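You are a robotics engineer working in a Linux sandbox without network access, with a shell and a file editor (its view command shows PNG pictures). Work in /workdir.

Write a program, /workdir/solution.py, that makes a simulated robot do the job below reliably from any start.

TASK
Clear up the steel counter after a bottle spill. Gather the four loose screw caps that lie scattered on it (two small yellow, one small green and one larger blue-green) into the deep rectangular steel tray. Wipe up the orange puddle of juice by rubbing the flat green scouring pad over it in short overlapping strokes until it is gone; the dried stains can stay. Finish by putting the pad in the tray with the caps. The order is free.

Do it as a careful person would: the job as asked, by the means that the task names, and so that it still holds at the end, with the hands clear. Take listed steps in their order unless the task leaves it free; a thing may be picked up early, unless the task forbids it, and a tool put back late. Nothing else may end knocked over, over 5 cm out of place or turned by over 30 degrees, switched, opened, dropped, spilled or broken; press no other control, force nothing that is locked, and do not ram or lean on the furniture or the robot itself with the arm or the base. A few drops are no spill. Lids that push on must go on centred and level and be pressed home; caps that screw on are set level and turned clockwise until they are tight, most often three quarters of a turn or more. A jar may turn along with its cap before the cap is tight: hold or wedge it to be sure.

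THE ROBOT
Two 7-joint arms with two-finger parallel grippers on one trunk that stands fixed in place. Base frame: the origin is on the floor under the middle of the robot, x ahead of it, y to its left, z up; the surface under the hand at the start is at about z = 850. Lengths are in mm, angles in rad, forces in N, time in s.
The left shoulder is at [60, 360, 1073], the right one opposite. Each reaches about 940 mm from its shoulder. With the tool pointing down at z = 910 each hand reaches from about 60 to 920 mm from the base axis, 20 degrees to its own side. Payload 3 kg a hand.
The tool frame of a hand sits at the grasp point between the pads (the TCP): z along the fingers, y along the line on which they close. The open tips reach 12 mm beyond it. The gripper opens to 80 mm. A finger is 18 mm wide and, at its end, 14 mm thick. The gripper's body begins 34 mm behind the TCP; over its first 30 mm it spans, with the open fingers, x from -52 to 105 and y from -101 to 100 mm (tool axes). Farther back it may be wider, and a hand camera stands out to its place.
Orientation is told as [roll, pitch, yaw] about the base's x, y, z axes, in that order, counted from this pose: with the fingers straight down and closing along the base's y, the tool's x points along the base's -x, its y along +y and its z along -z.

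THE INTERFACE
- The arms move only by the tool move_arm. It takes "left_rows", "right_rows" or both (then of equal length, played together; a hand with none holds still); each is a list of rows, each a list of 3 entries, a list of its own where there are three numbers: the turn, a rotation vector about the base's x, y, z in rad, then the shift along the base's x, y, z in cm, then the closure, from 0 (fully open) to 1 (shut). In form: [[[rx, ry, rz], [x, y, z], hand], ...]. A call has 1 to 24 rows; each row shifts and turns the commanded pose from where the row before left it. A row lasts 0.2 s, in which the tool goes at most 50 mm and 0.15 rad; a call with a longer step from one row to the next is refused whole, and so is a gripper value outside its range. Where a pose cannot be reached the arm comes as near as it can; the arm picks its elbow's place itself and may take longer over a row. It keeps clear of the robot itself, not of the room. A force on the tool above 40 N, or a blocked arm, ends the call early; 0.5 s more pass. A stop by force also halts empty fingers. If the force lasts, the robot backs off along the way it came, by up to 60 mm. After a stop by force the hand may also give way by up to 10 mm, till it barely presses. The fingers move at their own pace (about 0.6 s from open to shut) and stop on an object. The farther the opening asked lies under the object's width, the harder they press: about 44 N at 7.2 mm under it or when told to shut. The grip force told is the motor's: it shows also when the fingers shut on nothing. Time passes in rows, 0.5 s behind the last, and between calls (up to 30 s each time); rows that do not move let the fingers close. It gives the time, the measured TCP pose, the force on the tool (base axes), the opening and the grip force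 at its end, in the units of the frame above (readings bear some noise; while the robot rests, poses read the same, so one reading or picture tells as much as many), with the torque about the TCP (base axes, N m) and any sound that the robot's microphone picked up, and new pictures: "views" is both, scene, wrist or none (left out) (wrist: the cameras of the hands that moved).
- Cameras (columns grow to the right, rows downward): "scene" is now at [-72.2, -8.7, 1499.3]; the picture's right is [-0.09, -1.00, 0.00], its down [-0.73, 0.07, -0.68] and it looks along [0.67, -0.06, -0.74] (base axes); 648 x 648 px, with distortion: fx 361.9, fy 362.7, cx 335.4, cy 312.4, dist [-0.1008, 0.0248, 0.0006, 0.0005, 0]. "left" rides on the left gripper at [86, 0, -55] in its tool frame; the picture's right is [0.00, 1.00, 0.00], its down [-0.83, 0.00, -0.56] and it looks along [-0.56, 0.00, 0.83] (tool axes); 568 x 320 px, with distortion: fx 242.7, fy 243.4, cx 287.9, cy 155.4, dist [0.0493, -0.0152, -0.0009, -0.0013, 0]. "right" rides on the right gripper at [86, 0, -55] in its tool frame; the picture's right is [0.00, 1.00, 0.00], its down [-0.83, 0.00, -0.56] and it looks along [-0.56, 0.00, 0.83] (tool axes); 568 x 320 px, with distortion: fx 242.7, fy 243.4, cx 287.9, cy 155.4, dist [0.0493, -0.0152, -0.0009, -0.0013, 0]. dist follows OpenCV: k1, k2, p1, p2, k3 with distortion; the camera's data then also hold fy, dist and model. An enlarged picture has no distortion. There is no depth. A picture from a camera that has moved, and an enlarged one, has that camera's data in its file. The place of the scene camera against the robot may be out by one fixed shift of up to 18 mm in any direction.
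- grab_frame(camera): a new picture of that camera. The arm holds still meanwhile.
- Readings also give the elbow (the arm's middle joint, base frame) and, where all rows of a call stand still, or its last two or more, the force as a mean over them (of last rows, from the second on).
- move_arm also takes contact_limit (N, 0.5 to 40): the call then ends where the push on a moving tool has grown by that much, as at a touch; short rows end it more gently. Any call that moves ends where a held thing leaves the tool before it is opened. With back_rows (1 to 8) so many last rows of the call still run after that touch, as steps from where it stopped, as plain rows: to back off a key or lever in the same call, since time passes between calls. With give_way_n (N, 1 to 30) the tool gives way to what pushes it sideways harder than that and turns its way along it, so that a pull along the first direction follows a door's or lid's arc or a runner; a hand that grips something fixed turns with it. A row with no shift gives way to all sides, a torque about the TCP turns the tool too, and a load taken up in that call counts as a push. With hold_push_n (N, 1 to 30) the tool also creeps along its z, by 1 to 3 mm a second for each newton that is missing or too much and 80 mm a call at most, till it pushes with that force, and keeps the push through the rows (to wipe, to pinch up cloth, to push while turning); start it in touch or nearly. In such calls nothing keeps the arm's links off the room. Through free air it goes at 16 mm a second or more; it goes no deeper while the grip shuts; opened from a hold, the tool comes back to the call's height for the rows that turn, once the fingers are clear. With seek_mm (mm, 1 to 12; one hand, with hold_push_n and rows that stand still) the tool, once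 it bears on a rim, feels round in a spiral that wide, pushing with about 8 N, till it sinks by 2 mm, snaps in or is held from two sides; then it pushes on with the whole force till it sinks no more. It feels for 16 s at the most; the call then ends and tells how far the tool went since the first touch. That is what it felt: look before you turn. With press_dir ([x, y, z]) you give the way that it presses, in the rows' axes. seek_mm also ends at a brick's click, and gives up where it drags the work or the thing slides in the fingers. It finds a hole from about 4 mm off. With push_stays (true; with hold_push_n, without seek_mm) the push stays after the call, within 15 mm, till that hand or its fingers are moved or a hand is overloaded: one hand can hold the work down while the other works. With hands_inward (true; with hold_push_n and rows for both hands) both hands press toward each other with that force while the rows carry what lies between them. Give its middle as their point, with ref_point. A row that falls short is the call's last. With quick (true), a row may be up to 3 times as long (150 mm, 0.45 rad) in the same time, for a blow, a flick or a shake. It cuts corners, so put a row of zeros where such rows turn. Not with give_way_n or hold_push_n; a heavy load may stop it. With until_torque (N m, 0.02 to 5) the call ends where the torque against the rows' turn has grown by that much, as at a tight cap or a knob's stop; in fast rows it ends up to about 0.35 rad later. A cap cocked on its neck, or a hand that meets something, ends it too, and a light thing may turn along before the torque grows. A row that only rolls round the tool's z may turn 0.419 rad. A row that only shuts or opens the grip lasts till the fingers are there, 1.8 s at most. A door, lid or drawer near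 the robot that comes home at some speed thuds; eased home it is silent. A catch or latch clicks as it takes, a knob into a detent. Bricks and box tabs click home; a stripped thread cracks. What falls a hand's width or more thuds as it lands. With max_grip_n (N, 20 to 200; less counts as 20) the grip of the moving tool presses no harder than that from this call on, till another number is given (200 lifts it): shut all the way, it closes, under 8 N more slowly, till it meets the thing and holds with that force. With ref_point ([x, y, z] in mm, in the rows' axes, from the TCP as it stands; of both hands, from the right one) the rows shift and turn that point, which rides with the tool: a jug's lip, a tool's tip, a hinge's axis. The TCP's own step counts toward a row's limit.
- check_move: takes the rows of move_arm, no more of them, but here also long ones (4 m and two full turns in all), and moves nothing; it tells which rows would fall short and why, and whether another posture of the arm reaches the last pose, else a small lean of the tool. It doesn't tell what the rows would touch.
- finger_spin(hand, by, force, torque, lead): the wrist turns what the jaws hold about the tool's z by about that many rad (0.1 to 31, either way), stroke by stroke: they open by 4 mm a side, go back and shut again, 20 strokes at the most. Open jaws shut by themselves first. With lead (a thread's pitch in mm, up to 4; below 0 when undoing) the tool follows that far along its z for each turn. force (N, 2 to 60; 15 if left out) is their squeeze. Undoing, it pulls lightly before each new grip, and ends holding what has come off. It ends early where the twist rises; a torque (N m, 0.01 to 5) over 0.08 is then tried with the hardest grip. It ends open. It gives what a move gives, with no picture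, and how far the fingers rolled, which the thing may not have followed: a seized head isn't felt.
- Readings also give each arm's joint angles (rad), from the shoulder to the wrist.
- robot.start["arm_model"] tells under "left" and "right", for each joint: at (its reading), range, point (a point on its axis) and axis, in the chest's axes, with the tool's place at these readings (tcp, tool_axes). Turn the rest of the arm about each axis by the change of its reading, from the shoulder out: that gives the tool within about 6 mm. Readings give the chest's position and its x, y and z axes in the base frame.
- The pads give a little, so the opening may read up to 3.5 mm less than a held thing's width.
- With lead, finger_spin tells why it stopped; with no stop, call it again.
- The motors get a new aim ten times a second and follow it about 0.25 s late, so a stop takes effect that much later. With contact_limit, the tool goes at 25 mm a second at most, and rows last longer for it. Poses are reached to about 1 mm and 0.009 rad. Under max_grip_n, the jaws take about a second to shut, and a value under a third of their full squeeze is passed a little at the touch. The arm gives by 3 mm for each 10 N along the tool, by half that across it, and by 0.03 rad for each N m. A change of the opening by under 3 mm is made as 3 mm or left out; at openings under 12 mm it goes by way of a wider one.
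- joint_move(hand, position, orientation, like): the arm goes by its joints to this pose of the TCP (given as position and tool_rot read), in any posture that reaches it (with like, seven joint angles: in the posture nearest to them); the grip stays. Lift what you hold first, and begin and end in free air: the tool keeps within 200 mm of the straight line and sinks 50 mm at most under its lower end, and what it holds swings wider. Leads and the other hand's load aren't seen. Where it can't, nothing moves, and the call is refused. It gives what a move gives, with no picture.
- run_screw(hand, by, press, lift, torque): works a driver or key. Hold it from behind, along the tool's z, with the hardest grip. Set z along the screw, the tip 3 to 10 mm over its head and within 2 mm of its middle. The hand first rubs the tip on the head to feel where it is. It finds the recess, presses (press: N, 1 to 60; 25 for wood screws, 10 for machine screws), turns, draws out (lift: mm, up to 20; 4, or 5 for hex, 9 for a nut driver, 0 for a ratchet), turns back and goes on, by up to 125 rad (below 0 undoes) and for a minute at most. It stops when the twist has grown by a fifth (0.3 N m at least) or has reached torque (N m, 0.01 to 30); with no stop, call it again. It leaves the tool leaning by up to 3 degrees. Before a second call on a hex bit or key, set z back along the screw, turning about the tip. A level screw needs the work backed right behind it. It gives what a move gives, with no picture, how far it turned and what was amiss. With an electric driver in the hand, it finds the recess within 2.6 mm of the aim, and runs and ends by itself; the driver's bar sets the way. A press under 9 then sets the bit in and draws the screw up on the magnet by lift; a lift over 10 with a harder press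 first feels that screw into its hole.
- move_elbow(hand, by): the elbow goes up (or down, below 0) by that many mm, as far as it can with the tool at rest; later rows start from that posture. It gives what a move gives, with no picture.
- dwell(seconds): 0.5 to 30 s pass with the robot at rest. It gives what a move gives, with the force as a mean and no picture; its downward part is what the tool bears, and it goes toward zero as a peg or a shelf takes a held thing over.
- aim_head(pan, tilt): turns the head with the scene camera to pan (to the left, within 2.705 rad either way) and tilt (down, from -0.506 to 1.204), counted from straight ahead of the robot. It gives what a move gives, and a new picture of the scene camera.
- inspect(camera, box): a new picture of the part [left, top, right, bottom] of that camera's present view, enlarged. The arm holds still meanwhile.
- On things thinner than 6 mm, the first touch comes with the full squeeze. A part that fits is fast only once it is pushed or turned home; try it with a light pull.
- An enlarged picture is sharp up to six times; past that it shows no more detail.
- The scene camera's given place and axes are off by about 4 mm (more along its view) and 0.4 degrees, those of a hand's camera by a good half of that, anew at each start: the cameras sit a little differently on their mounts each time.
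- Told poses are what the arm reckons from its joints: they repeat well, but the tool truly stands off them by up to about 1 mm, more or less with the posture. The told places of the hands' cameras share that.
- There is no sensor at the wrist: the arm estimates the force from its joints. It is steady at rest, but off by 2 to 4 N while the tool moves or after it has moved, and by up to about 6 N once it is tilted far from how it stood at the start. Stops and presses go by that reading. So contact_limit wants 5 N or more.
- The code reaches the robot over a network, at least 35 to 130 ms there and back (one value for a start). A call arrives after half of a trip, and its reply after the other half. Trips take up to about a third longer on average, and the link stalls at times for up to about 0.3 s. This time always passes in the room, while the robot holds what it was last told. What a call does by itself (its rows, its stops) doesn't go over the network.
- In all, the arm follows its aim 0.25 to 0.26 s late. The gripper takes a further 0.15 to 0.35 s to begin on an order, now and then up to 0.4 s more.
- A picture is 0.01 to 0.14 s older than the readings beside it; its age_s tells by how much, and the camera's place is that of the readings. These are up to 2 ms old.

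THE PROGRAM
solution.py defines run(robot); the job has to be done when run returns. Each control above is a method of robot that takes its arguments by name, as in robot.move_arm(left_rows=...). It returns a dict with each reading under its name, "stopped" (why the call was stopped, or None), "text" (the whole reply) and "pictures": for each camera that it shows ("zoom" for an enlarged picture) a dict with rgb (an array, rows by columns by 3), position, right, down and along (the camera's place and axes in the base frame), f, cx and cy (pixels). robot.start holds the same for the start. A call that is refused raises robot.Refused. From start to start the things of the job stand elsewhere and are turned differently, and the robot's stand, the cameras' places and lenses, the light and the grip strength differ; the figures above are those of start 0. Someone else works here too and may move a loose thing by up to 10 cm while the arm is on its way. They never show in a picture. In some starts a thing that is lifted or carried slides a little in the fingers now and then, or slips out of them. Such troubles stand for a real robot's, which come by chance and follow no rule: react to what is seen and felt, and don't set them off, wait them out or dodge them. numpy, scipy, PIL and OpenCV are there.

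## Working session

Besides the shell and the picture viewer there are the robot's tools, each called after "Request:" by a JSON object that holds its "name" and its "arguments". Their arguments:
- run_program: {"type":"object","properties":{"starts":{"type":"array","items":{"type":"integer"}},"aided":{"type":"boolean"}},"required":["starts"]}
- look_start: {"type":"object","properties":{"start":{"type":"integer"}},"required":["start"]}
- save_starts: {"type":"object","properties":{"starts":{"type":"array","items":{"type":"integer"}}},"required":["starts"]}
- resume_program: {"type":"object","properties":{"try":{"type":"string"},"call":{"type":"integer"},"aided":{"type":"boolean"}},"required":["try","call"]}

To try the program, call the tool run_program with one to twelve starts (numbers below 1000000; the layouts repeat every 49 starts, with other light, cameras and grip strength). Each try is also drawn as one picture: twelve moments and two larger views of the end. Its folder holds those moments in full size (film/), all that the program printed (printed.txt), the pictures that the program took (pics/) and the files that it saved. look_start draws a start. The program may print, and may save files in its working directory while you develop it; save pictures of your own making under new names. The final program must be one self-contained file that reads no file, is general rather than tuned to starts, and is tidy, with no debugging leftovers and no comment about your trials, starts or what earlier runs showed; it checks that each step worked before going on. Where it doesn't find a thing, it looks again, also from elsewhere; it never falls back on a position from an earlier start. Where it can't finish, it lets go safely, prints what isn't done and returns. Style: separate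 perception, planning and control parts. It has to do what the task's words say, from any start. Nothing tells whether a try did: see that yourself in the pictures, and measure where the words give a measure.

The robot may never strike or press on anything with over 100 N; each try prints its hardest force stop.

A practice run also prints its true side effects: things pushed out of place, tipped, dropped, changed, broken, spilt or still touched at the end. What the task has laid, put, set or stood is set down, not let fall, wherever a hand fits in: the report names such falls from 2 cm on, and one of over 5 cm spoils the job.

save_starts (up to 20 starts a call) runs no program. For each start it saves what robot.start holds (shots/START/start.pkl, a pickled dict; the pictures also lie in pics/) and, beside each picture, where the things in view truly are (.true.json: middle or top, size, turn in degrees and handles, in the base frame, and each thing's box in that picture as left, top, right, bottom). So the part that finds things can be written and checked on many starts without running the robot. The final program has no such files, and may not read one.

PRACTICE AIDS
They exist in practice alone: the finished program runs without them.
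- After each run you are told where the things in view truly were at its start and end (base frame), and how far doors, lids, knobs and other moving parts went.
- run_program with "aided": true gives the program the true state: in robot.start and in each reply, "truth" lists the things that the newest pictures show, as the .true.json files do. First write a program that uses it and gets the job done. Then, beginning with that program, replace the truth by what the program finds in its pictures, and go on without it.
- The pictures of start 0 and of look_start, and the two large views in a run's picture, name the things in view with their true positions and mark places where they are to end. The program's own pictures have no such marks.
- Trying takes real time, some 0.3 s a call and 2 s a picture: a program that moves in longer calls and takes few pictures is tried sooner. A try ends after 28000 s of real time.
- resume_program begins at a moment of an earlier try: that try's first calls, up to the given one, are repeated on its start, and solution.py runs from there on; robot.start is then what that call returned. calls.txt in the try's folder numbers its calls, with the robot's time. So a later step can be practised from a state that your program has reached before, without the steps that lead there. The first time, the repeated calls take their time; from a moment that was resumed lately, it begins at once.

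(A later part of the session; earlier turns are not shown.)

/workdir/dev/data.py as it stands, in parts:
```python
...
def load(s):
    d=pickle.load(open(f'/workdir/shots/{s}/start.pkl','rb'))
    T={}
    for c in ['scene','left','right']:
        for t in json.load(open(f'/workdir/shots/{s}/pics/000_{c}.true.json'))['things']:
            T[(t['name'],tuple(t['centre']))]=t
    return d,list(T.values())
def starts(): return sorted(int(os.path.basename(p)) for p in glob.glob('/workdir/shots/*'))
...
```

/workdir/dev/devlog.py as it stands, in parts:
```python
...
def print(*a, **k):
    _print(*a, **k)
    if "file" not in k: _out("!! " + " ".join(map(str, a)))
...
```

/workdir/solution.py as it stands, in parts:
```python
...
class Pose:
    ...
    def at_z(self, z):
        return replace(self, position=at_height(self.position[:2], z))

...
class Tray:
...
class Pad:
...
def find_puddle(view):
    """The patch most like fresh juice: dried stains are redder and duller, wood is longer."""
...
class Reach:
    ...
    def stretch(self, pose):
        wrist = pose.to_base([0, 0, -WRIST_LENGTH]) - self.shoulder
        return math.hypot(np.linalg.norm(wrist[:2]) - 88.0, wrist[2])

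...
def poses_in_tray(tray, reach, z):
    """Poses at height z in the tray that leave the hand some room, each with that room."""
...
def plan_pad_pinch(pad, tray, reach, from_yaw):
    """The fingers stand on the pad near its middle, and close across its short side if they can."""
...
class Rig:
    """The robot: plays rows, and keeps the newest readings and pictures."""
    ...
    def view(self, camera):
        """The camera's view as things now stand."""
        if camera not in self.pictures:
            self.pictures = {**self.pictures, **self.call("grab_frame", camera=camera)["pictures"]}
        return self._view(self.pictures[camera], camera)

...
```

```bash
cd /workdir; cat src/p1_perception.py; cat dev/lib.py; ls dev
```

```text
# ------------------------------------------------------------------------- perception

# Hue range in degrees and least saturation, after white balance.
COLOURS = {
    "yellow": (37.0, 63.0, 0.52),
    "green": (100.0, 150.0, 0.28),
    "teal": (162.0, 198.0, 0.33),
    "orange": (24.0, 36.0, 0.27),
}
# Glare makes a cap's top pale, but leaves it at least this chroma.
GLARE_CHROMA = {"yellow": 0.25, "green": 0.038, "teal": 0.05}
JUICE_HUE = 29.0
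JUICE_TINT = 0.06


def colour_cast(picture, known=None):
    """The channels' gains on grey steel: what most of the picture shows, or what is near known."""
    pixels = np.asarray(picture["rgb"], np.float32)[::3, ::3].reshape(-1, 3) / 255
    pixels = pixels[(pixels.max(1) > 0.08) & (pixels.max(1) < 0.9)]
    shares = pixels / pixels.mean(1, keepdims=True)
    if known is None:
        known = np.median(shares, 0) if len(shares) else np.ones(3, np.float32)
    grey = shares[np.ptp(shares / known, axis=1) < 0.25]
    return np.median(grey, 0) if len(grey) > 100 else known


class View:
    """One picture with its camera model; hidden lists point clouds that block the sight."""

    def __init__(self, picture, tint=None, hidden=()):
        self.position = np.array(picture["position"], float)
        self.axes = np.array([picture[key] for key in ("right", "down", "along")], float)
        self.focal = np.array([picture["f"], picture.get("fy", picture["f"])], float)
        self.centre = np.array([picture["cx"], picture["cy"]], float)
        self.dist = np.array(picture.get("dist", np.zeros(5)), float)
        gains = colour_cast(picture, tint)
        rgb = np.minimum(np.asarray(picture["rgb"], np.float32) / 255 / gains, 1 / gains.max())
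        self.rgb = cv2.GaussianBlur(rgb, (0, 0), 0.7)
        self.hsv = cv2.cvtColor(self.rgb, cv2.COLOR_RGB2HSV)
        self.log_grey = np.log(rgb.mean(2) + 0.05)
        self.clear = np.ones(rgb.shape[:2], np.uint8)
        for cloud in hidden:
            self._hide(cloud)

    def _hide(self, cloud):
        local = (cloud - self.position) @ self.axes.T
        local = local[local[:, 2] > 5.0]
        if len(local) >= 3:
            pixels = np.clip(self.centre + self.focal * local[:, :2] / local[:, 2:], -9e3, 9e3)
            cv2.fillConvexPoly(self.clear, cv2.convexHull(pixels.astype(np.int32)), 0)

    def project(self, points):
        """Pixels of base points; those far outside the lens's field land off the picture."""
        local = (np.asarray(points, float) - self.position) @ self.axes.T
        depth = np.maximum(local[..., 2], 1e-3)
        x, y = local[..., 0] / depth, local[..., 1] / depth
        r2 = x * x + y * y
        k1, k2, p1, p2, k3 = self.dist
        gain = 1 + r2 * (k1 + r2 * (k2 + r2 * k3))
        bent = np.stack([x * gain + 2 * p1 * x * y + p2 * (r2 + 2 * x * x),
                         y * gain + 2 * p2 * x * y + p1 * (r2 + 2 * y * y)], -1)
        return np.where((r2 < 3.0)[..., None], self.centre + self.focal * bent, -1e3)

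    def cast(self, pixels, z):
        """The xy places where the pixels' rays meet the level plane at z."""
        pixels = (np.asarray(pixels, float).reshape(-1, 1, 2) - self.centre) / self.focal
        rays = at_height(cv2.undistortPoints(pixels, np.eye(3), self.dist)[:, 0], 1.0) @ self.axes
        reach = (z - self.position[2]) / np.minimum(rays[:, 2:], -1e-3)
        return self.position[:2] + reach * rays[:, :2]

    def plan(self, image, centre, half, z, step):
        """The image as seen from above on the plane at z (rows: x), and where it is valid."""
        ticks = np.arange(-round(half / step), round(half / step) + 1) * step
        grid = np.stack(np.meshgrid(ticks, ticks, indexing="ij"), -1) + centre
        pixels = self.project(at_height(grid, z)).astype(np.float32)
        patch = cv2.remap(image.astype(np.float32), pixels, None, cv2.INTER_LINEAR,
                          borderMode=cv2.BORDER_REPLICATE)
        return patch, cv2.remap(self.clear, pixels, None, cv2.INTER_NEAREST), grid

    def shows(self, xy, half):
        """Whether the counter round xy lies in the picture, with no arm in front of it."""
        return bool(self.plan(self.clear, xy, half, COUNTER_Z, half / 4)[1].all())

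    def mask(self, colour, with_glare=False):
        low, high, saturation = COLOURS[colour]
        hue, sat, value = cv2.split(self.hsv)
        vivid = sat > saturation
        if with_glare:
            vivid |= (sat > 0.4 * saturation) & (sat * value > GLARE_CHROMA[colour])
        mask = (hue > low) & (hue < high) & vivid & (value > 0.06)
        return mask.astype(np.uint8) & self.clear


@dataclass(frozen=True)
class Blob:
    mask: np.ndarray
    outline: np.ndarray
    area: float
    xy: np.ndarray


def find_blobs(view, mask, z):
    """The mask's connected patches, measured on the level plane at z."""
    mask = cv2.medianBlur(mask, 3)
    contours, _ = cv2.findContours(mask, cv2.RETR_EXTERNAL, cv2.CHAIN_APPROX_NONE)
    blobs = []
    for contour in contours:
        if cv2.contourArea(contour) < 12:
            continue
        outline = view.cast(contour, z).astype(np.float32)
        moments = cv2.moments(outline)
        if moments["m00"] < 1:
            continue
        xy = np.array([moments["m10"], moments["m01"]]) / moments["m00"]
        if in_work_area(xy):
            filled = cv2.drawContours(np.zeros_like(mask), [contour], -1, 1, -1)
            blobs.append(Blob(filled, outline, moments["m00"], xy))
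    return blobs


def fit_caps(view, blob, kind, count):
    """Fit so many round tops to a blob, by their edges that face away from the camera."""
    step, ring = 0.5, 4.0
    top_z, top_radius = COUNTER_Z + kind.height, kind.radius - 1.0
    chroma = view.rgb - view.rgb.mean(2, keepdims=True)
    colour = np.median(chroma[blob.mask > 0], 0)
    likeness = np.clip(chroma @ colour / (0.7 * colour @ colour), 0, 1)
    patch, valid, grid = view.plan(likeness, blob.xy, 2.2 * kind.radius + 8, top_z, step)
    size = round((kind.radius + ring) / step)
    offsets = (np.moveaxis(np.indices((2 * size + 1,) * 2), 0, -1) - size) * step
    radius = np.linalg.norm(offsets, axis=-1)
    towards = view.position[:2] - blob.xy
    far_side = offsets @ towards < 0.2 * radius * np.linalg.norm(towards)
    inside = (radius < top_radius) & (radius > top_radius - 2 * ring)
    outside = (radius > top_radius) & (radius < top_radius + ring) & far_side
    template = (inside / inside.sum() - outside / outside.sum()).astype(np.float32)
    scores = cv2.filter2D(patch * valid, -1, template, borderType=cv2.BORDER_CONSTANT)
    peaks = scores >= cv2.dilate(scores, np.ones((9, 9), np.uint8))
    caps = []
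    for _ in range(count):
        best = np.unravel_index((scores * peaks).argmax(), scores.shape)
        caps.append(Cap(kind, grid[best], float(scores[best] * peaks[best])))
        peaks &= np.linalg.norm(grid - grid[best], axis=-1) > 1.8 * kind.radius
    return caps


def find_caps(view):
    """Everything in the view that has a cap's colour, size and round top, best fit first."""
    found = []
    for kind, with_glare in itertools.product(CAP_KINDS, (False, True)):
        middle_z = COUNTER_Z + kind.height / 2
        for blob in find_blobs(view, view.mask(kind.colour, with_glare), middle_z):
            slant = distance(blob.xy, view.position[:2]) / (view.position[2] - middle_z)
            expected = kind.radius * (math.pi * kind.radius + 2 * kind.height * slant)
            share = blob.area / expected
            if 0.15 < share < 0.9 + kind.count:
                least_fit = 0.78 if share < 0.3 else 0.7 if with_glare else 0.35
                fitted = fit_caps(view, blob, kind, kind.count if share > 1.3 else 1)
                found += [cap for cap in fitted if cap.fit > least_fit]
    caps = []
    for cap in sorted(found, key=lambda cap: -cap.fit):
        if not any(cap.same_as(other) for other in caps):
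            caps.append(cap)
    return caps


def sort_caps(views, tray):
    """The caps in the tray and those outside it; mirror images in its walls are left out.

    A cap that several views show keeps the place that the first of them gives.
    """
    stored, loose = [], []
    for view in views:
        share = (RIM_Z - COUNTER_Z) / (view.position[2] - COUNTER_Z)
        for cap in find_caps(view):
            sight_at_rim = cap.xy + share * (view.position[:2] - cap.xy)
            through_opening = tray.outside_by(sight_at_rim) < 0
            if through_opening != (tray.outside_by(cap.xy, RIM_WIDTH) < 0):
                continue
            group = stored if through_opening else loose
            for index, other in enumerate(group):
                if cap.same_as(other):
                    group[index] = replace(other, sightings=other.sightings + 1)
                    break
            else:
                group.append(cap)
    return stored, loose


def colour_at_fingers(view, colour, pose, opening):
    """Whether the hand's own camera shows that colour filling much of the open jaws."""
    lines = box_points([0], np.linspace(-1, 1, 41) * (opening / 2 - 2), [0, -8]).reshape(-1, 2, 3)
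    pixels = view.project(pose.to_base(lines)).astype(np.float32)
    filled = cv2.remap(view.mask(colour, with_glare=True), pixels, None, cv2.INTER_NEAREST)
    return bool(filled.mean(0).max() > 0.35)


def coloured_spots(view, centre, half):
    """Places round centre where something coloured lies on the counter."""
    coloured = (view.hsv[..., 1] > 0.33) & (view.hsv[..., 2] > 0.1)
    patch, valid, grid = view.plan(coloured, centre, half, COUNTER_Z + 8, 4.0)
    return grid[(patch > 0.5) & (valid > 0)]


def find_pad(view):
    """The pad; its fit tells how well the green patch matches a whole pad lying flat."""
    blobs = find_blobs(view, view.mask("green"), COUNTER_Z + PAD_THICKNESS / 2)
    blobs = [blob for blob in blobs if 0.25 < blob.area / PAD_SIZE.prod() < 1.6]
    if not blobs:
        return None
    blob = max(blobs, key=lambda blob: blob.area)
    xy, size, degrees = cv2.minAreaRect(blob.outline)
    yaw = math.radians(degrees) + (math.pi / 2 if size[0] < size[1] else 0.0)
    size = np.sort(size)[::-1]
    match = np.minimum(size / PAD_SIZE, PAD_SIZE / size).prod()
    return Pad(np.array(xy), yaw, float(match * blob.area / size.prod()))


def pad_lies_at(view, pad):
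    """Whether the view shows the pad's green all over that place."""
    top_z = COUNTER_Z + PAD_THICKNESS
    green, valid, grid = view.plan(view.mask("green"), pad.xy, 90.0, top_z, 3.0)
    inside = (np.abs((grid - pad.xy) @ turn2(pad.yaw)) < PAD_SIZE / 2 - 8).all(-1) & (valid > 0)
    return bool(inside.any() and green[inside].mean() > 0.9)


def find_puddle(view):
    """The patch most like fresh juice: dried stains are redder and duller, wood is longer."""
    best, least = None, 1.0
    for blob in find_blobs(view, view.mask("orange"), COUNTER_Z):
        hue, sat, _ = np.median(view.hsv[blob.mask > 0], 0)
        width, length = sorted(cv2.minAreaRect(blob.outline)[1])
        unlike = abs(hue - JUICE_HUE) / 3.5
        if 800 < blob.area < 12000 and length < 1.8 * width and sat > 0.32 and unlike < least:
            best, least = Puddle(blob.outline[:, :2].astype(float), blob.xy, blob.area), unlike
    return best


def juice_left(view, puddle):
    """Places on and beside the puddle's patch that are still more orange than the bare steel."""
    radius = np.linalg.norm(puddle.outline - puddle.xy, axis=1).max() + 15
    patch, valid, grid = view.plan(view.rgb, puddle.xy, radius + 30, COUNTER_Z, 1.0)
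    red, green, blue = cv2.split(cv2.GaussianBlur(patch, (0, 0), 2.0))
    tint = (red - (green + blue) / 2) / ((red + green + blue) / 3 + 0.02)
    near = np.linalg.norm(grid - puddle.xy, axis=-1) < radius
    steel = tint[~near & (valid > 0)]
    if len(steel) == 0:
        return np.empty((0, 2))
    found = ((tint > np.median(steel) + JUICE_TINT) & near & (valid > 0)).astype(np.uint8)
    return grid[cv2.morphologyEx(found, cv2.MORPH_OPEN, np.ones((3, 3), np.uint8)) > 0]


def rim_outline(inset, spacing=6.0):
    """Points and outward normals round the rim, in the tray's own axes."""
    corner = TRAY_CORNER - inset
    core = TRAY_HALF - TRAY_CORNER
    points, normals = [], []
    signs = np.array([(1, 1), (-1, 1), (-1, -1), (1, -1)])
    for k in range(4):
        start, end = signs[k] * core, signs[(k + 1) % 4] * core
        for angle in (k + np.arange(0, 1, spacing / (corner * math.pi / 2))) * math.pi / 2:
            normals.append(turn2(angle)[:, 0])
            points.append(start + corner * normals[-1])
        for share in np.arange(0, 1, spacing / distance(start, end)):
            normals.append(turn2((k + 1) * math.pi / 2)[:, 0])
            points.append(start + share * (end - start) + corner * normals[-1])
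    return np.array(points), np.array(normals)


RIM_INNER, RIM_OUTER = rim_outline(RIM_WIDTH), rim_outline(0.0)


def edge_field(view, centre, half, step, blur):
    """Edges on the rim's plane: signed direction (2 channels), unsigned (2) and validity."""
    patch, valid, _ = view.plan(view.log_grey, centre, half, RIM_Z, step)
    valid = cv2.erode(valid, np.ones((round(3 * blur / step) * 2 + 1,) * 2, np.uint8))
    gx, gy = np.gradient(cv2.GaussianBlur(patch, (0, 0), blur / step), step)
    scale = valid / np.sqrt(gx * gx + gy * gy + 0.012 ** 2)
    gx, gy = gx * scale, gy * scale
    return np.stack([gx, gy, gx * gx - gy * gy, 2 * gx * gy, valid], -1).astype(np.float32)


def rim_template(yaw):
    """Rim points with their weights on the edge field: the rim is brighter than the inside."""
    points, weights = [], []
    for (places, normals), signed, unsigned in ((RIM_INNER, 1.0, 0.3), (RIM_OUTER, 0.0, 0.6)):
        nx, ny = (normals @ turn2(yaw).T).T
        points.append(places @ turn2(yaw).T)
        weights.append(np.stack([signed * nx, signed * ny, unsigned * (nx * nx - ny * ny),
                                 unsigned * 2 * nx * ny], -1) / len(places))
    return np.concatenate(points), np.concatenate(weights)


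def search_tray(view, centre, reach, yaws):
    """The best place of the rim on a coarse grid within reach of centre."""
    step = 3.0
    size = math.ceil(np.linalg.norm(TRAY_HALF) / step)
    span = round(reach / step)
    field = edge_field(view, centre, (size + span) * step, step, 3.0)[..., :4].copy()
    best, best_score = None, -np.inf
    for yaw in yaws:
        points, weights = rim_template(yaw)
        template = np.zeros((2 * size + 1, 2 * size + 1, 4), np.float32)
        np.add.at(template, tuple((np.round(points / step).astype(int) + size).T), weights)
        scores = cv2.matchTemplate(field, template, cv2.TM_CCORR)
        cell = np.unravel_index(scores.argmax(), scores.shape)
        if scores[cell] > best_score:
            best, best_score = Tray(centre + (np.array(cell) - span) * step, yaw), scores[cell]
    return best


def refine_tray(view, tray):
    """Refine the tray's pose; also gives the strength of the rim's edges and the share seen."""
    half = 235.0
    field = edge_field(view, tray.xy, half, 1.0, 2.0)

    def sample(change):
        points, weights = rim_template(tray.yaw + change[2] / 150)
        cells = (points * (1 + change[3] / 400) + change[:2] + half).astype(np.float32)
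        values = np.stack([cv2.remap(channel, cells[None, :, 1], cells[None, :, 0],
                                     cv2.INTER_LINEAR)[0] for channel in channels], -1)
        return (values[:, :4] * weights).sum(), values[:, 4].mean()

    channels = cv2.split(field)
    simplex = np.vstack([np.zeros(4), 3 * np.eye(4)])
    change = minimize(lambda c: 0.001 * c[3] ** 2 - sample(c)[0], simplex[0], method="Nelder-Mead",
                      options={"initial_simplex": simplex, "xatol": 0.2, "fatol": 1e-3}).x
    score, seen = sample(change)
    fitted = Tray(tray.xy + change[:2], tray.yaw + change[2] / 150)
    return fitted, float(score / max(seen, 0.05)), float(seen)


def find_tray(view, near=None):
    """The tray, looked for round its last pose or else everywhere; None if the rim is unclear."""
    if near is None:
        centre, reach = np.mean(WORK_AREA, axis=1), 420.0
        yaws = np.radians(np.arange(0, 180, 2.0))
    else:
        centre, reach = near.xy, 130.0
        yaws = near.yaw + np.radians(np.arange(-40, 41, 2.0))
    tray, strength, seen = refine_tray(view, search_tray(view, centre, reach, yaws))
    log("tray fit", tray, round(strength, 2), round(seen, 2))
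    return tray if strength > 0.6 and seen > 0.35 else None


def find_moved_tray(view, tray):
    """The tray's new pose, if the view shows its rim much better there than at the old one."""
    found = find_tray(view, tray)
    if found is None or found.shift_from(tray) < 15:
        return None
    nearby, old_strength, _ = refine_tray(view, tray)
    stayed = nearby.shift_from(tray) < 12 and old_strength > 0.75 * refine_tray(view, found)[1]
    return None if stayed else found


import math
import numpy as np
import cv2
from scipy.spatial.transform import Rotation as Rot
R0 = np.diag([-1.0, 1.0, -1.0])
def tool_R(yaw=0.0, pitch=0.0, roll=0.0):
    return Rot.from_euler('xyz', [roll, pitch, yaw]).as_matrix() @ R0
class Arm:
    def __init__(s, robot, side, shared):
        s.robot, s.side, s.sh, s.grip = robot, side, shared, 0.0
    @property
    def p(s): return np.array(s.sh['last'][s.side + '_position'], float)
    @property
    def R(s):
        r, p, y = s.sh['last'][s.side + '_tool_rot']; return tool_R(y, p, r)
    @property
    def F(s): return np.array(s.sh['last'][s.side + '_contact_force'], float)
    @property
    def w(s): return s.sh['last'][s.side + '_gripper_width']
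    def rows(s, rows, **kw):
        r = s.robot.move_arm(**{s.side + '_rows': rows}, **kw)
        s.sh['last'] = r
        print(f"t={r['clock']:.1f} {s.side} p={s.p} rot={r[s.side+'_tool_rot']} F={s.F} M={r[s.side+'_moment']} w={s.w} g={r[s.side+'_grip_force']} stop={r['stopped']}")
        return r
    def go(s, p=None, R=None, grip=None, step=45.0, astep=0.14, **kw):
        p = s.p if p is None else np.array(p, float)
        R = s.R if R is None else R
        if grip is not None: s.grip = grip
        d = p - s.p; rv = Rot.from_matrix(R @ s.R.T).as_rotvec()
        n = max(1, math.ceil(np.linalg.norm(d) / step), math.ceil(np.linalg.norm(rv) / astep))
        row = [(rv / n).tolist(), (d / n / 10).tolist(), s.grip]
        while n > 0:
            k = min(n, 24); n -= k
            kk = dict(kw)
            if n: kk.pop('views', None)
            r = s.rows([row] * k, **kk)
            if r['stopped']: break
        return r
    def still(s, n=1, grip=None, **kw):
        if grip is not None: s.grip = grip
        return s.rows([[[0, 0, 0], [0, 0, 0], s.grip]] * n, **kw)
def project(pic, P):
    P = np.atleast_2d(np.array(P, float)) - pic['position']
    z = P @ pic['along']; x = P @ pic['right'] / z; y = P @ pic['down'] / z
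    if pic.get('dist') is not None:
        k1, k2, p1, p2, k3 = pic['dist']; r2 = x * x + y * y
        g = 1 + k1 * r2 + k2 * r2 ** 2 + k3 * r2 ** 3
        x, y = x * g + 2 * p1 * x * y + p2 * (r2 + 2 * x * x), y * g + p1 * (r2 + 2 * y * y) + 2 * p2 * x * y
    return np.stack([pic['cx'] + pic['f'] * x, pic['cy'] + pic.get('fy', pic['f']) * y], 1)
def zoom_at(robot, pic, P, half, cam='scene'):
    u, v = project(pic, P)[0]
    H, W = pic['rgb'].shape[:2]
    u = min(max(u, half), W - half); v = min(max(v, half), H - half)
    return robot.inspect(camera=cam, box=[int(u - half), int(v - half), int(u + half), int(v + half)])
def truth(r, name):
    t = r['truth']
    if isinstance(t, dict):
        out = []
        for v in t.values():
            if isinstance(v, list): out += v
            elif isinstance(v, dict): out += v.get('things', [])
        t = out
    return [x for x in t if x['name'] == name]
a.png
b.png
build.sh
data.py
devlog.py
e1.py
e2.py
exp_drop.py
exp_move.py
exp_stick.py
final.sh
final_v2.py
lib.py
m0.png
m1.png
m2.png
mont.py
stick.py
summ.py
t1.py
t10.py
t11.py
t12.py
t13.py
t14.py
t15.py
t16.py
t17.py
t18.py
t19.py
t2.py
t20.py
t21.py
t22.py
t3.py
t4.py
t5.py
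t6.py
t7.py
t8.py
t9.py
```

```bash
cd /workdir; cat dev/data.py; ls shots | wc -l; ls shots | tr '\n' ' '; cat dev/t22.py | head -60; cat dev/devlog.py
```

```text
import json,pickle,glob,os
import numpy as np, cv2
from PIL import Image
def load(s):
    d=pickle.load(open(f'/workdir/shots/{s}/start.pkl','rb'))
    T={}
    for c in ['scene','left','right']:
        for t in json.load(open(f'/workdir/shots/{s}/pics/000_{c}.true.json'))['things']:
            T[(t['name'],tuple(t['centre']))]=t
    return d,list(T.values())
def starts(): return sorted(int(os.path.basename(p)) for p in glob.glob('/workdir/shots/*'))
def loadpic(path):
    j=json.load(open(path[:-4]+'.json'))
    for k in ('position','right','down','along','dist'):
        if k in j: j[k]=np.array(j[k],float)
    j['rgb']=np.array(Image.open(path).convert('RGB'))
    return j
def tray(T): return [t for t in T if t['name']=='steel pan'][0]
def caps(T): return [t for t in T if t['name']=='lid' and t['centre'][2]<900]
170
0 1 10 102288 105556 11 116477 12 126538 127570 13 14 144075 147349 15 15547 16 17 18 19 19566 2 20 21 213297 214150 22 22024 227668 228748 23 234914 236183 238934 24 240025 25 252794 26 260311 267273 267791 268284 27 272012 272799 277906 28 283760 285940 287795 289022 29 291471 3 316494 317109 320330 329775 333400 346950 348942 35585 37711 382076 396096 396863 4 400840 402696 403476 411133 412316 438223 440426 440726 440960 443626 449727 451904 464742 472782 475987 484832 491824 492416 497610 498635 5 502663 504583 507988 509609 511085 53533 537791 543510 544444 547007 548081 555879 56080 572097 573507 575238 576657 582247 583227 590722 597913 599862 6 605266 606303 616282 626274 6389 650083 652681 656807 665423 667140 669933 673467 676356 676601 678164 696173 7 715208 723153 729199 743096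 744117 748597 755739 76021 767251 773627 780774 784757 78892 793467 8 802696 804355 808315 823848 84259 843445 852012 854786 874016 876269 879231 881047 882564 899025 9 90434 906628 922481 933613 944251 947928 9512 95332 954629 965415 969336 import sys,numpy as np,cv2,math,types
sys.path.insert(0,'/workdir'); sys.path.insert(0,'/workdir/dev')
import solution as S, data
from multiprocessing import Pool
def one(s):
    cv2.setNumThreads(1)
    d,T=data.load(s); rig=S.Rig(types.SimpleNamespace(start=d)); v=rig.view('scene')
    t=S.find_tray(v); tt=[x for x in T if x['name']=='steel pan']
    e=None if not(t and tt) else (S.distance(t.xy,tt[0]['centre'][:2]), abs(math.degrees(S.wrap(t.yaw-math.radians(tt[0]['yaw']),math.pi))))
    p=S.find_puddle(v); pad=[x for x in T if x['name']=='scouring pad']
    rel=None if not(p and pad) else (p.xy-pad[0]['centre'][:2])
    return s,e,rel,bool(tt)
with Pool(2) as P: R=P.map(one,data.starts())
print(len(R),'tray none:',[r[0] for r in R if r[1] is None],'bad:',[(r[0],np.round(r[1])) for r in R if r[1] and (r[1][0]>35 or r[1][1]>4)])
rel=np.array([r[2] for r in R if r[2] is not None]); m=np.median(rel,0)
print('puddle none:',sum(r[2] is None for r in R),m,'odd:',[(r[0],r[2].round()) for r in R if r[2] is not None and S.distance(r[2],m)>35])


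# ---- development logging
import time as _time
_T0 = _time.time()
np.set_printoptions(precision=1, suppress=True)
def _fmt(x):
    if isinstance(x, Cap): return f"{x.kind.colour}{x.xy}{x.fit:.2f}x{x.sightings}"
    if isinstance(x, Tray): return f"Tray{x.xy}{math.degrees(x.yaw):.1f}"
    if isinstance(x, Pad): return f"Pad{x.xy}{math.degrees(x.yaw):.1f}/{x.fit:.2f}"
    if isinstance(x, Pose): return f"Pose{x.position}y{math.degrees(x.yaw):.0f}l{math.degrees(x.lean):.0f}"
    if isinstance(x, list): return "[" + " ".join(_fmt(y) for y in x) + "]"
    if isinstance(x, float): return f"{x:.2f}"
    return str(x)
_LOG = None
def _out(text):
    global _LOG
    if _LOG is None: _LOG = open("log.txt", "w")
    print(text, file=_LOG, flush=True)
def log(*a): _out("  # " + " ".join(_fmt(x) for x in a))
def log_move(rig, arm, reply, options):
    o = ",".join(f"{k[:4]}{v}" for k, v in options.items())
    _out(f"[{_time.time()-_T0:.0f}] t={reply['clock']:.1f} {arm.side[0]} {_fmt(arm.pose)} F={arm.reading('contact_force')} w={arm.opening} g={arm.reading('grip_force')} {o} {(reply['stopped'] or '')[:130]}")
    if reply.get("truth") and reply.get("pictures"):
        _out("      T " + " ".join(f"{t['name'][:5]}{[round(v) for v in t['centre']]}" + (f"tilt{t['tilt']}" if t.get('tilt') else "") + (f"y{t['yaw']:.0f}" if t['name']=='steel pan' else "") for t in reply["truth"]
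              if t["name"] in ("steel pan", "scouring pad") or (t["name"] == "lid" and t["size"][0] < 60)))
_print = print
def print(*a, **k):
    _print(*a, **k)
    if "file" not in k: _out("!! " + " ".join(map(str, a)))
def dev_survey_only():
    def go(self):
        self.survey()
    Job.run = go
def dev_caps_only():
    def go(self):
        self.persist(self.gather_caps); self.persist(self.survey); print(self.undone()[:-2])
    Job.run = go
def dev_pad_only():
    def go(self):
        self.persist(self.use_pad); self.persist(self.final_check); print(self.undone())
    Job.run = go
```

```bash
cd /workdir; cat > dev/t23.py <<'E'
import sys,numpy as np,cv2,math,types
sys.path.insert(0,'/workdir'); sys.path.insert(0,'/workdir/dev')
import solution as S, data
from multiprocessing import Pool
def one(s):
    d,T=data.load(s); rig=S.Rig(types.SimpleNamespace(start=d))
    tt=[x for x in T if x['name']=='steel pan']; pad=[x for x in T if x['name']=='scouring pad']
    if not tt: return None
    t=S.Tray(np.array(tt[0]['centre'][:2]),math.radians(tt[0]['yaw']))
    out=[]
    for a in rig.arms:
        ps=list(S.poses_in_tray(t,a.reach,S.TRAY_FLOOR_Z+12))
        out.append(min(max(a.reach.stretch(p),a.reach.stretch(p.at_z(S.LOOK_Z))-10) for p,_ in ps))
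    return s,s%49,t.xy,round(tt[0]['yaw']),np.round(out),pad and pad[0]['centre'][:2],[a.reach.shoulder.round() for a in rig.arms]
with Pool(2) as P: R=[r for r in P.map(one,data.starts()) if r]
R.sort(key=lambda r:-r[4][0])
for r in R[:25]: print(r)
xy=np.array([r[2] for r in R]); print(xy.min(0),xy.max(0), len(set(r[1] for r in R)))
from collections import defaultdict
g=defaultdict(list)
for r in R: g[r[1]].append((r[0],r[2].round().tolist(),r[3]))
for k in sorted(g)[:6]: print(k,g[k])
E
python3 dev/t23.py; nproc
```

```text
(11, 11, array([ 590., -254.]), 7, array([698., 410.]), [650.0, 120.0], [array([  60.,  360., 1073.]), array([  60., -360., 1073.])])
(35585, 11, array([ 590., -254.]), 7, array([698., 410.]), [650.0, 120.0], [array([  60.,  360., 1073.]), array([  60., -360., 1073.])])
(491824, 11, array([ 590., -254.]), 7, array([698., 410.]), [650.0, 120.0], [array([  60.,  360., 1073.]), array([  60., -360., 1073.])])
(498635, 11, array([ 590., -254.]), 7, array([698., 410.]), [650.0, 120.0], [array([  60.,  360., 1073.]), array([  60., -360., 1073.])])
(573507, 11, array([ 590., -254.]), 7, array([698., 410.]), [650.0, 120.0], [array([  60.,  360., 1073.]), array([  60., -360., 1073.])])
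(656807, 11, array([ 590., -254.]), 7, array([698., 410.]), [650.0, 120.0], [array([  60.,  360., 1073.]), array([  60., -360., 1073.])])
(673467, 11, array([ 590., -254.]), 7, array([698., 410.]), [650.0, 120.0], [array([  60.,  360., 1073.]), array([  60., -360., 1073.])])
(723153, 11, array([ 590., -254.]), 7, array([698., 410.]), [650.0, 120.0], [array([  60.,  360., 1073.]), array([  60., -360., 1073.])])
(743096, 11, array([ 590., -254.]), 7, array([698., 410.]), [650.0, 120.0], [array([  60.,  360., 1073.]), array([  60., -360., 1073.])])
(808315, 11, array([ 590., -254.]), 7, array([698., 410.]), [650.0, 120.0], [array([  60.,  360., 1073.]), array([  60., -360., 1073.])])
(823848, 11, array([ 590., -254.]), 7, array([698., 410.]), [650.0, 120.0], [array([  60.,  360., 1073.]), array([  60., -360., 1073.])])
(954629, 11, array([ 590., -254.]), 7, array([698., 410.]), [650.0, 120.0], [array([  60.,  360., 1073.]), array([  60., -360., 1073.])])
(18, 18, array([ 598., -207.]), -174, array([666., 428.]), [700.0, 170.0], [array([  60.,  360., 1073.]), array([  60., -360., 1073.])])
(287795, 18, array([ 598., -207.]), -174, array([666., 428.]), [700.0, 170.0], [array([  60.,  360., 1073.]), array([  60., -360., 1073.])])
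(605266, 18, array([ 598., -207.]), -174, array([666., 428.]), [700.0, 170.0], [array([  60.,  360., 1073.]), array([  60., -360., 1073.])])
(969336, 18, array([ 598., -207.]), -174, array([666., 428.]), [700.0, 170.0], [array([  60.,  360., 1073.]), array([  60., -360., 1073.])])
(543510, 2, array([ 650., -155.]), -2, array([655., 492.]), [700.0, 170.0], [array([  60.,  360., 1073.]), array([  60., -360., 1073.])])
(2, 2, array([ 650., -155.]), -2, array([654., 492.]), [700.0, 170.0], [array([  60.,  360., 1073.]), array([  60., -360., 1073.])])
(78892, 2, array([ 650., -155.]), -2, array([654., 492.]), [700.0, 170.0], [array([  60.,  360., 1073.]), array([  60., -360., 1073.])])
(876269, 2, array([ 650., -155.]), -2, array([654., 492.]), [700.0, 170.0], [array([  60.,  360., 1073.]), array([  60., -360., 1073.])])
(272012, 13, array([ 643., -143.]), 1, array([644., 489.]), [700.0, 170.0], [array([  60.,  360., 1073.]), array([  60., -360., 1073.])])
(13, 13, array([ 643., -143.]), 0, array([643., 490.]), [700.0, 170.0], [array([  60.,  360., 1073.]), array([  60., -360., 1073.])])
(348942, 13, array([ 643., -143.]), 0, array([643., 489.]), [700.0, 170.0], [array([  60.,  360., 1073.]), array([  60., -360., 1073.])])
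(15547, 14, array([ 588., -189.]), 178, array([639., 428.]), [650.0, 170.0], [array([  60.,  360., 1073.]), array([  60., -360., 1073.])])
(14, 14, array([ 588., -189.]), 178, array([638., 428.]), [650.0, 170.0], [array([  60.,  360., 1073.]), array([  60., -360., 1073.])])
[ 407. -254.] [650. -62.] 31
0 [(0, [515.0, -147.0], 156), (213297, [515.0, -147.0], 156), (650083, [515.0, -147.0], 156), (852012, [515.0, -147.0], 156)]
1 [(1, [536.0, -89.0], 0), (283760, [536.0, -89.0], 0), (475987, [536.0, -89.0], 0), (652681, [536.0, -89.0], 0)]
2 [(543510, [650.0, -155.0], -2), (2, [650.0, -155.0], -2), (78892, [650.0, -155.0], -2), (876269, [650.0, -155.0], -2)]
3 [(3, [493.0, -164.0], 178), (236183, [493.0, -164.0], 178), (252794, [493.0, -164.0], 178), (316494, [493.0, -164.0], 178), (665423, [493.0, -164.0], 178), (744117, [493.0, -164.0], 178), (874016, [493.0, -164.0], 178)]
4 [(4, [497.0, -62.0], 169), (116477, [497.0, -62.0], 169), (333400, [497.0, -62.0], 169), (599862, [497.0, -62.0], 169), (678164, [497.0, -62.0], 169), (715208, [497.0, -62.0], 169)]
5 [(5, [604.0, -109.0], -163), (329775, [604.0, -109.0], -163), (449727, [604.0, -109.0], -163), (507988, [604.0, -109.0], -163), (544444, [604.0, -109.0], -163), (626274, [604.0, -109.0], -163), (667140, [604.0, -109.0], -163), (669933, [604.0, -109.0], -163)]
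2
```

Request:
{"name": "save_starts", "arguments": {"starts": [3805]}}

```text
shots/3805: start.pkl, pics/000_scene.true.json, pics/000_right.true.json, pics/000_left.true.json
```

```bash
cd /workdir; cat > dev/t24.py <<'E'
import sys,numpy as np,cv2,math,types
sys.path.insert(0,'/workdir'); sys.path.insert(0,'/workdir/dev')
import solution as S, data
np.set_printoptions(precision=0,suppress=True,linewidth=200)
seen={}
for s in data.starts():
    d,T=data.load(s)
    tt=[x for x in T if x['name']=='steel pan']; pad=[x for x in T if x['name']=='scouring pad']
    caps=[x for x in T if x['name']=='lid' and x['size'][0]<60 and x['centre'][2]<880]
    if tt and pad and (s%49 not in seen or len(caps)>len(seen[s%49][3])): seen[s%49]=(s,tt[0],pad[0],caps,d)
rel=[]
for k in sorted(seen):
    s,t,p,caps,d=seen[k]
    rig=S.Rig(types.SimpleNamespace(start=d)); pu=S.find_puddle(rig.view('scene'))
    P=np.array(p['centre'][:2])
    print(k,s,'pad',P,round(p['yaw']),'tray',np.array(t['centre'][:2])-P,round(t['yaw']),'pud',pu and pu.xy-P,'caps',*[np.array(c['centre'][:2])-P for c in caps])
s,t,p,caps,d=seen[3805%49]
rig=S.Rig(types.SimpleNamespace(start=d))
tray=S.Tray(np.array(t['centre'][:2]),math.radians(t['yaw'])); pad=S.Pad(np.array(p['centre'][:2]),math.radians(p['yaw']))
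for a in rig.arms:
    ps=list(S.poses_in_tray(tray,a.reach,S.TRAY_FLOOR_Z+12))
    print(a.side,min(max(a.reach.stretch(p),a.reach.stretch(p.at_z(S.LOOK_Z))-10) for p,_ in ps))
    q=S.plan_pad_pinch(pad,tray,a.reach,a.reach.working_yaw); print(q, q and a.reach.stretch(q))
E
python3 dev/t24.py
```

```text
Traceback (most recent call last):
  File "/workdir/dev/t24.py", line 16, in <module>
    print(k,s,'pad',P,round(p['yaw']),'tray',np.array(t['centre'][:2])-P,round(t['yaw']),'pud',pu and pu.xy-P,'caps',*[np.array(c['centre'][:2])-P for c in caps])
                            ~^^^^^^^
KeyError: 'yaw'
```

```bash
cd /workdir; sed -i "s/round(p\['yaw'\])/round(p.get('yaw',0))/; s/math.radians(p\['yaw'\])/math.radians(p.get('yaw',0))/; s/round(t\['yaw'\])/round(t.get('yaw',0))/" dev/t24.py; python3 dev/t24.py; grep -A12 scouring shots/3805/pics/000_scene.true.json | head -40
```

```text
0 0 pad [600. 170.] 0 tray [ -85. -317.] 156 pud [-142.   55.] caps [-259.  -90.] [-229. -570.] [-129. -580.] [-159.  -80.]
1 1 pad [700. 170.] 0 tray [-164. -259.] 0 pud [-153.   53.] caps [-269.  -90.] [-239. -570.] [-139. -580.] [-169.  -80.]
2 2 pad [700. 170.] 0 tray [ -50. -325.] -2 pud [-132.   51.] caps [-202.  -90.] [-172. -570.] [ -72. -580.] [-102.  -80.]
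3 3 pad [650. 170.] 0 tray [-157. -334.] 178 pud [-153.   52.] caps [-250.  -90.] [-220. -570.] [-120. -580.] [-150.  -80.]
4 4 pad [600. 220.] 0 tray [-103. -282.] 169 pud [-135.   52.] caps [-266.  -90.] [-236. -570.] [-136. -580.] [-166.  -80.]
5 5 pad [700. 220.] 0 tray [ -96. -329.] -163 pud [-139.   60.] caps [-278.  -90.] [-248. -570.] [-148. -580.] [-178.  -80.]
6 6 pad [700. 170.] 0 tray [-101. -343.] -7 pud [-142.   58.] caps [-245.  -90.] [-215. -570.] [-115. -580.] [-145.  -80.]
7 7 pad [650. 220.] 0 tray [-118. -321.] 149 pud [-161.   48.] caps [-254.  -90.] [-224. -570.] [-124. -580.] [-154.  -80.]
8 8 pad [600. 170.] 0 tray [ -83. -301.] 157 pud [-135.   67.] caps [-280.  -90.] [-250. -570.] [-150. -580.] [-180.  -80.]
9 9 pad [650. 220.] 0 tray [-132. -312.] -95 pud [-144.   47.] caps [-275.  -90.] [-245. -570.] [-145. -580.] [-175.  -80.]
10 10 pad [600. 170.] 0 tray [ -56. -342.] 2 pud [-140.   45.] caps [-199.  -90.] [-169. -570.] [ -69. -580.] [-99. -80.]
11 11 pad [650. 120.] 0 tray [ -60. -374.] 7 pud [-133.   64.] caps [-269.  -90.] [-239. -570.] [-139. -580.] [-169.  -80.]
12 12 pad [600. 120.] 0 tray [-144. -364.] 1 pud [-138.   47.] caps [-285.  -90.] [-255. -570.] [-155. -580.] [-185.  -80.]
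13 13 pad [700. 170.] 0 tray [ -57. -313.] 0 pud [-140.   58.] caps [-268.  -90.] [-238. -570.] [-138. -580.] [-168.  -80.]
14 14 pad [650. 170.] 0 tray [ -62. -359.] 178 pud [-138.   56.] caps [-209.  -90.] [-179. -570.] [ -79. -580.] [-109.  -80.]
15 15 pad [650. 120.] 0 tray [-175. -348.] 77 pud [-132.   54.] caps [-256.  -90.] [-226. -570.] [-126. -580.] [-156.  -80.]
16 16 pad [650. 170.] 0 tray [-112. -346.] -176 pud [-146.   55.] caps [-286.  -90.] [-256. -570.] [-156. -580.] [-186.  -80.]
17 17 pad [700. 170.] 0 tray [ -89. -325.] 58 pud [-151.   61.] caps [-264.  -90.] [-234. -570.] [-134. -580.] [-164.  -80.]
18 18 pad [700. 170.] 0 tray [-102. -377.] -174 pud [-130.   42.] caps [-222.  -90.] [-192. -570.] [ -92. -580.] [-122.  -80.]
19 19 pad [650. 170.] 0 tray [-102. -385.] -5 pud [-134.   55.] caps [-214.  -90.] [-184. -570.] [ -84. -580.] [-114.  -80.]
20 20 pad [650. 170.] 0 tray [ -30. -290.] 164 pud [-139.   61.] caps [-199.  -90.] [-169. -570.] [ -69. -580.] [-99. -80.]
21 21 pad [600. 170.] 0 tray [-128. -347.] -177 pud [-132.   58.] caps [-275.  -90.] [-245. -570.] [-145. -580.] [-175.  -80.]
22 22 pad [700. 170.] 0 tray [-169. -373.] -171 pud [-153.   43.] caps [-266.  -90.] [-236. -570.] [-136. -580.] [-166.  -80.]
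23 23 pad [650. 120.] 0 tray [-109. -323.] -78 pud [-138.   50.] caps [-284.  -90.] [-254. -570.] [-154. -580.] [-184.  -80.]
24 24 pad [600. 120.] 0 tray [-134. -334.] 1 pud [-146.   50.] caps [-267.  -90.] [-237. -570.] [-137. -580.] [-167.  -80.]
25 25 pad [600. 170.] 0 tray [-170. -385.] -173 pud [-156.   48.] caps [-283.  -90.] [-253. -570.] [-153. -580.] [-183.  -80.]
26 26 pad [650. 170.] 0 tray [-131. -271.] -175 pud [-124.   63.] caps [-282.  -90.] [-252. -570.] [-152. -580.] [-182.  -80.]
27 27 pad [600. 170.] 0 tray [-193. -371.] -88 pud [-127.   57.] caps [-286.  -90.] [-256. -570.] [-156. -580.] [-186.  -80.]
28 28 pad [650. 170.] 0 tray [-120. -326.] -75 pud [-131.   52.] caps [-203.  -90.] [-173. -570.] [ -73. -580.] [-103.  -80.]
29 29 pad [650. 220.] 0 tray [-136. -395.] 3 pud [-149.   52.] caps [-276.  -90.] [-246. -570.] [-146. -580.] [-176.  -80.]
30 37711 pad [600. 120.] 0 tray [-130. -332.] -175 pud [-134.   60.] caps [-287.  -90.] [-257. -570.] [-157. -580.] [-187.  -80.]
32 3805 pad [700. 120.] 0 tray [ -35. -360.] -5 pud [-139.   61.] caps [-203.  -90.] [-173. -570.] [ -73. -580.] [-103.  -80.]
left 721.2769527165603
Pose(position=array([700., 120., 871.]), yaw=np.float64(-3.141592653589793), lean=0.0) 595.4133992370636
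right 482.78059263823695
Pose(position=array([676., 120., 871.]), yaw=np.float64(0.0), lean=0.0) 692.5398677174752
{"time_s": 0.0, "things": [{"name": "lid", "centre": [497.0, 30.0, 855.0], "size": [27.0, 27.0, 11.0], "yaw": -90.0, "tilt": 0, "foot_top_z": [850.0, 861.0], "box": [276, 374, 287, 384]}, {"name": "steel pan", "centre": [665.0, -240.0, 900.0], "size": [325.0, 265.0, 100.0], "yaw": -5.0, "tilt": 0, "foot_top_z": [850.0, 950.0], "box": [323, 271, 427, 361]}, {"name": "lid", "centre": [527.0, -450.0, 855.0], "size": [27.0, 27.0, 11.0], "yaw": -90.0, "tilt": 0, "foot_top_z": [850.0, 861.0], "box": [445, 345, 455, 354]}, {"name": "lid", "centre": [627.0, -460.0, 861.0], "size": [48.0, 48.0, 22.0], "yaw": -90.0, "tilt": 0, "foot_top_z": [850.0, 872.0], "box": [432, 318, 448, 333]}, {"name": "lid", "centre": [597.0, 40.0, 855.0], "size": [27.0, 27.0, 11.0], "yaw": -90.0, "tilt": 0, "foot_top_z": [850.0, 861.0], "box": [272, 347, 282, 356]}, {"name": "scouring pad", "centre": [700.0, 120.0, 855.0], "corners": [[758.0, 54.0, 855.0], [738.0, 199.0, 855.0], [642.0, 186.0, 855.0], [662.0, 41.0, 855.0]], "top_z": 859.0, "box": [224, 315, 277, 347]}]}
```

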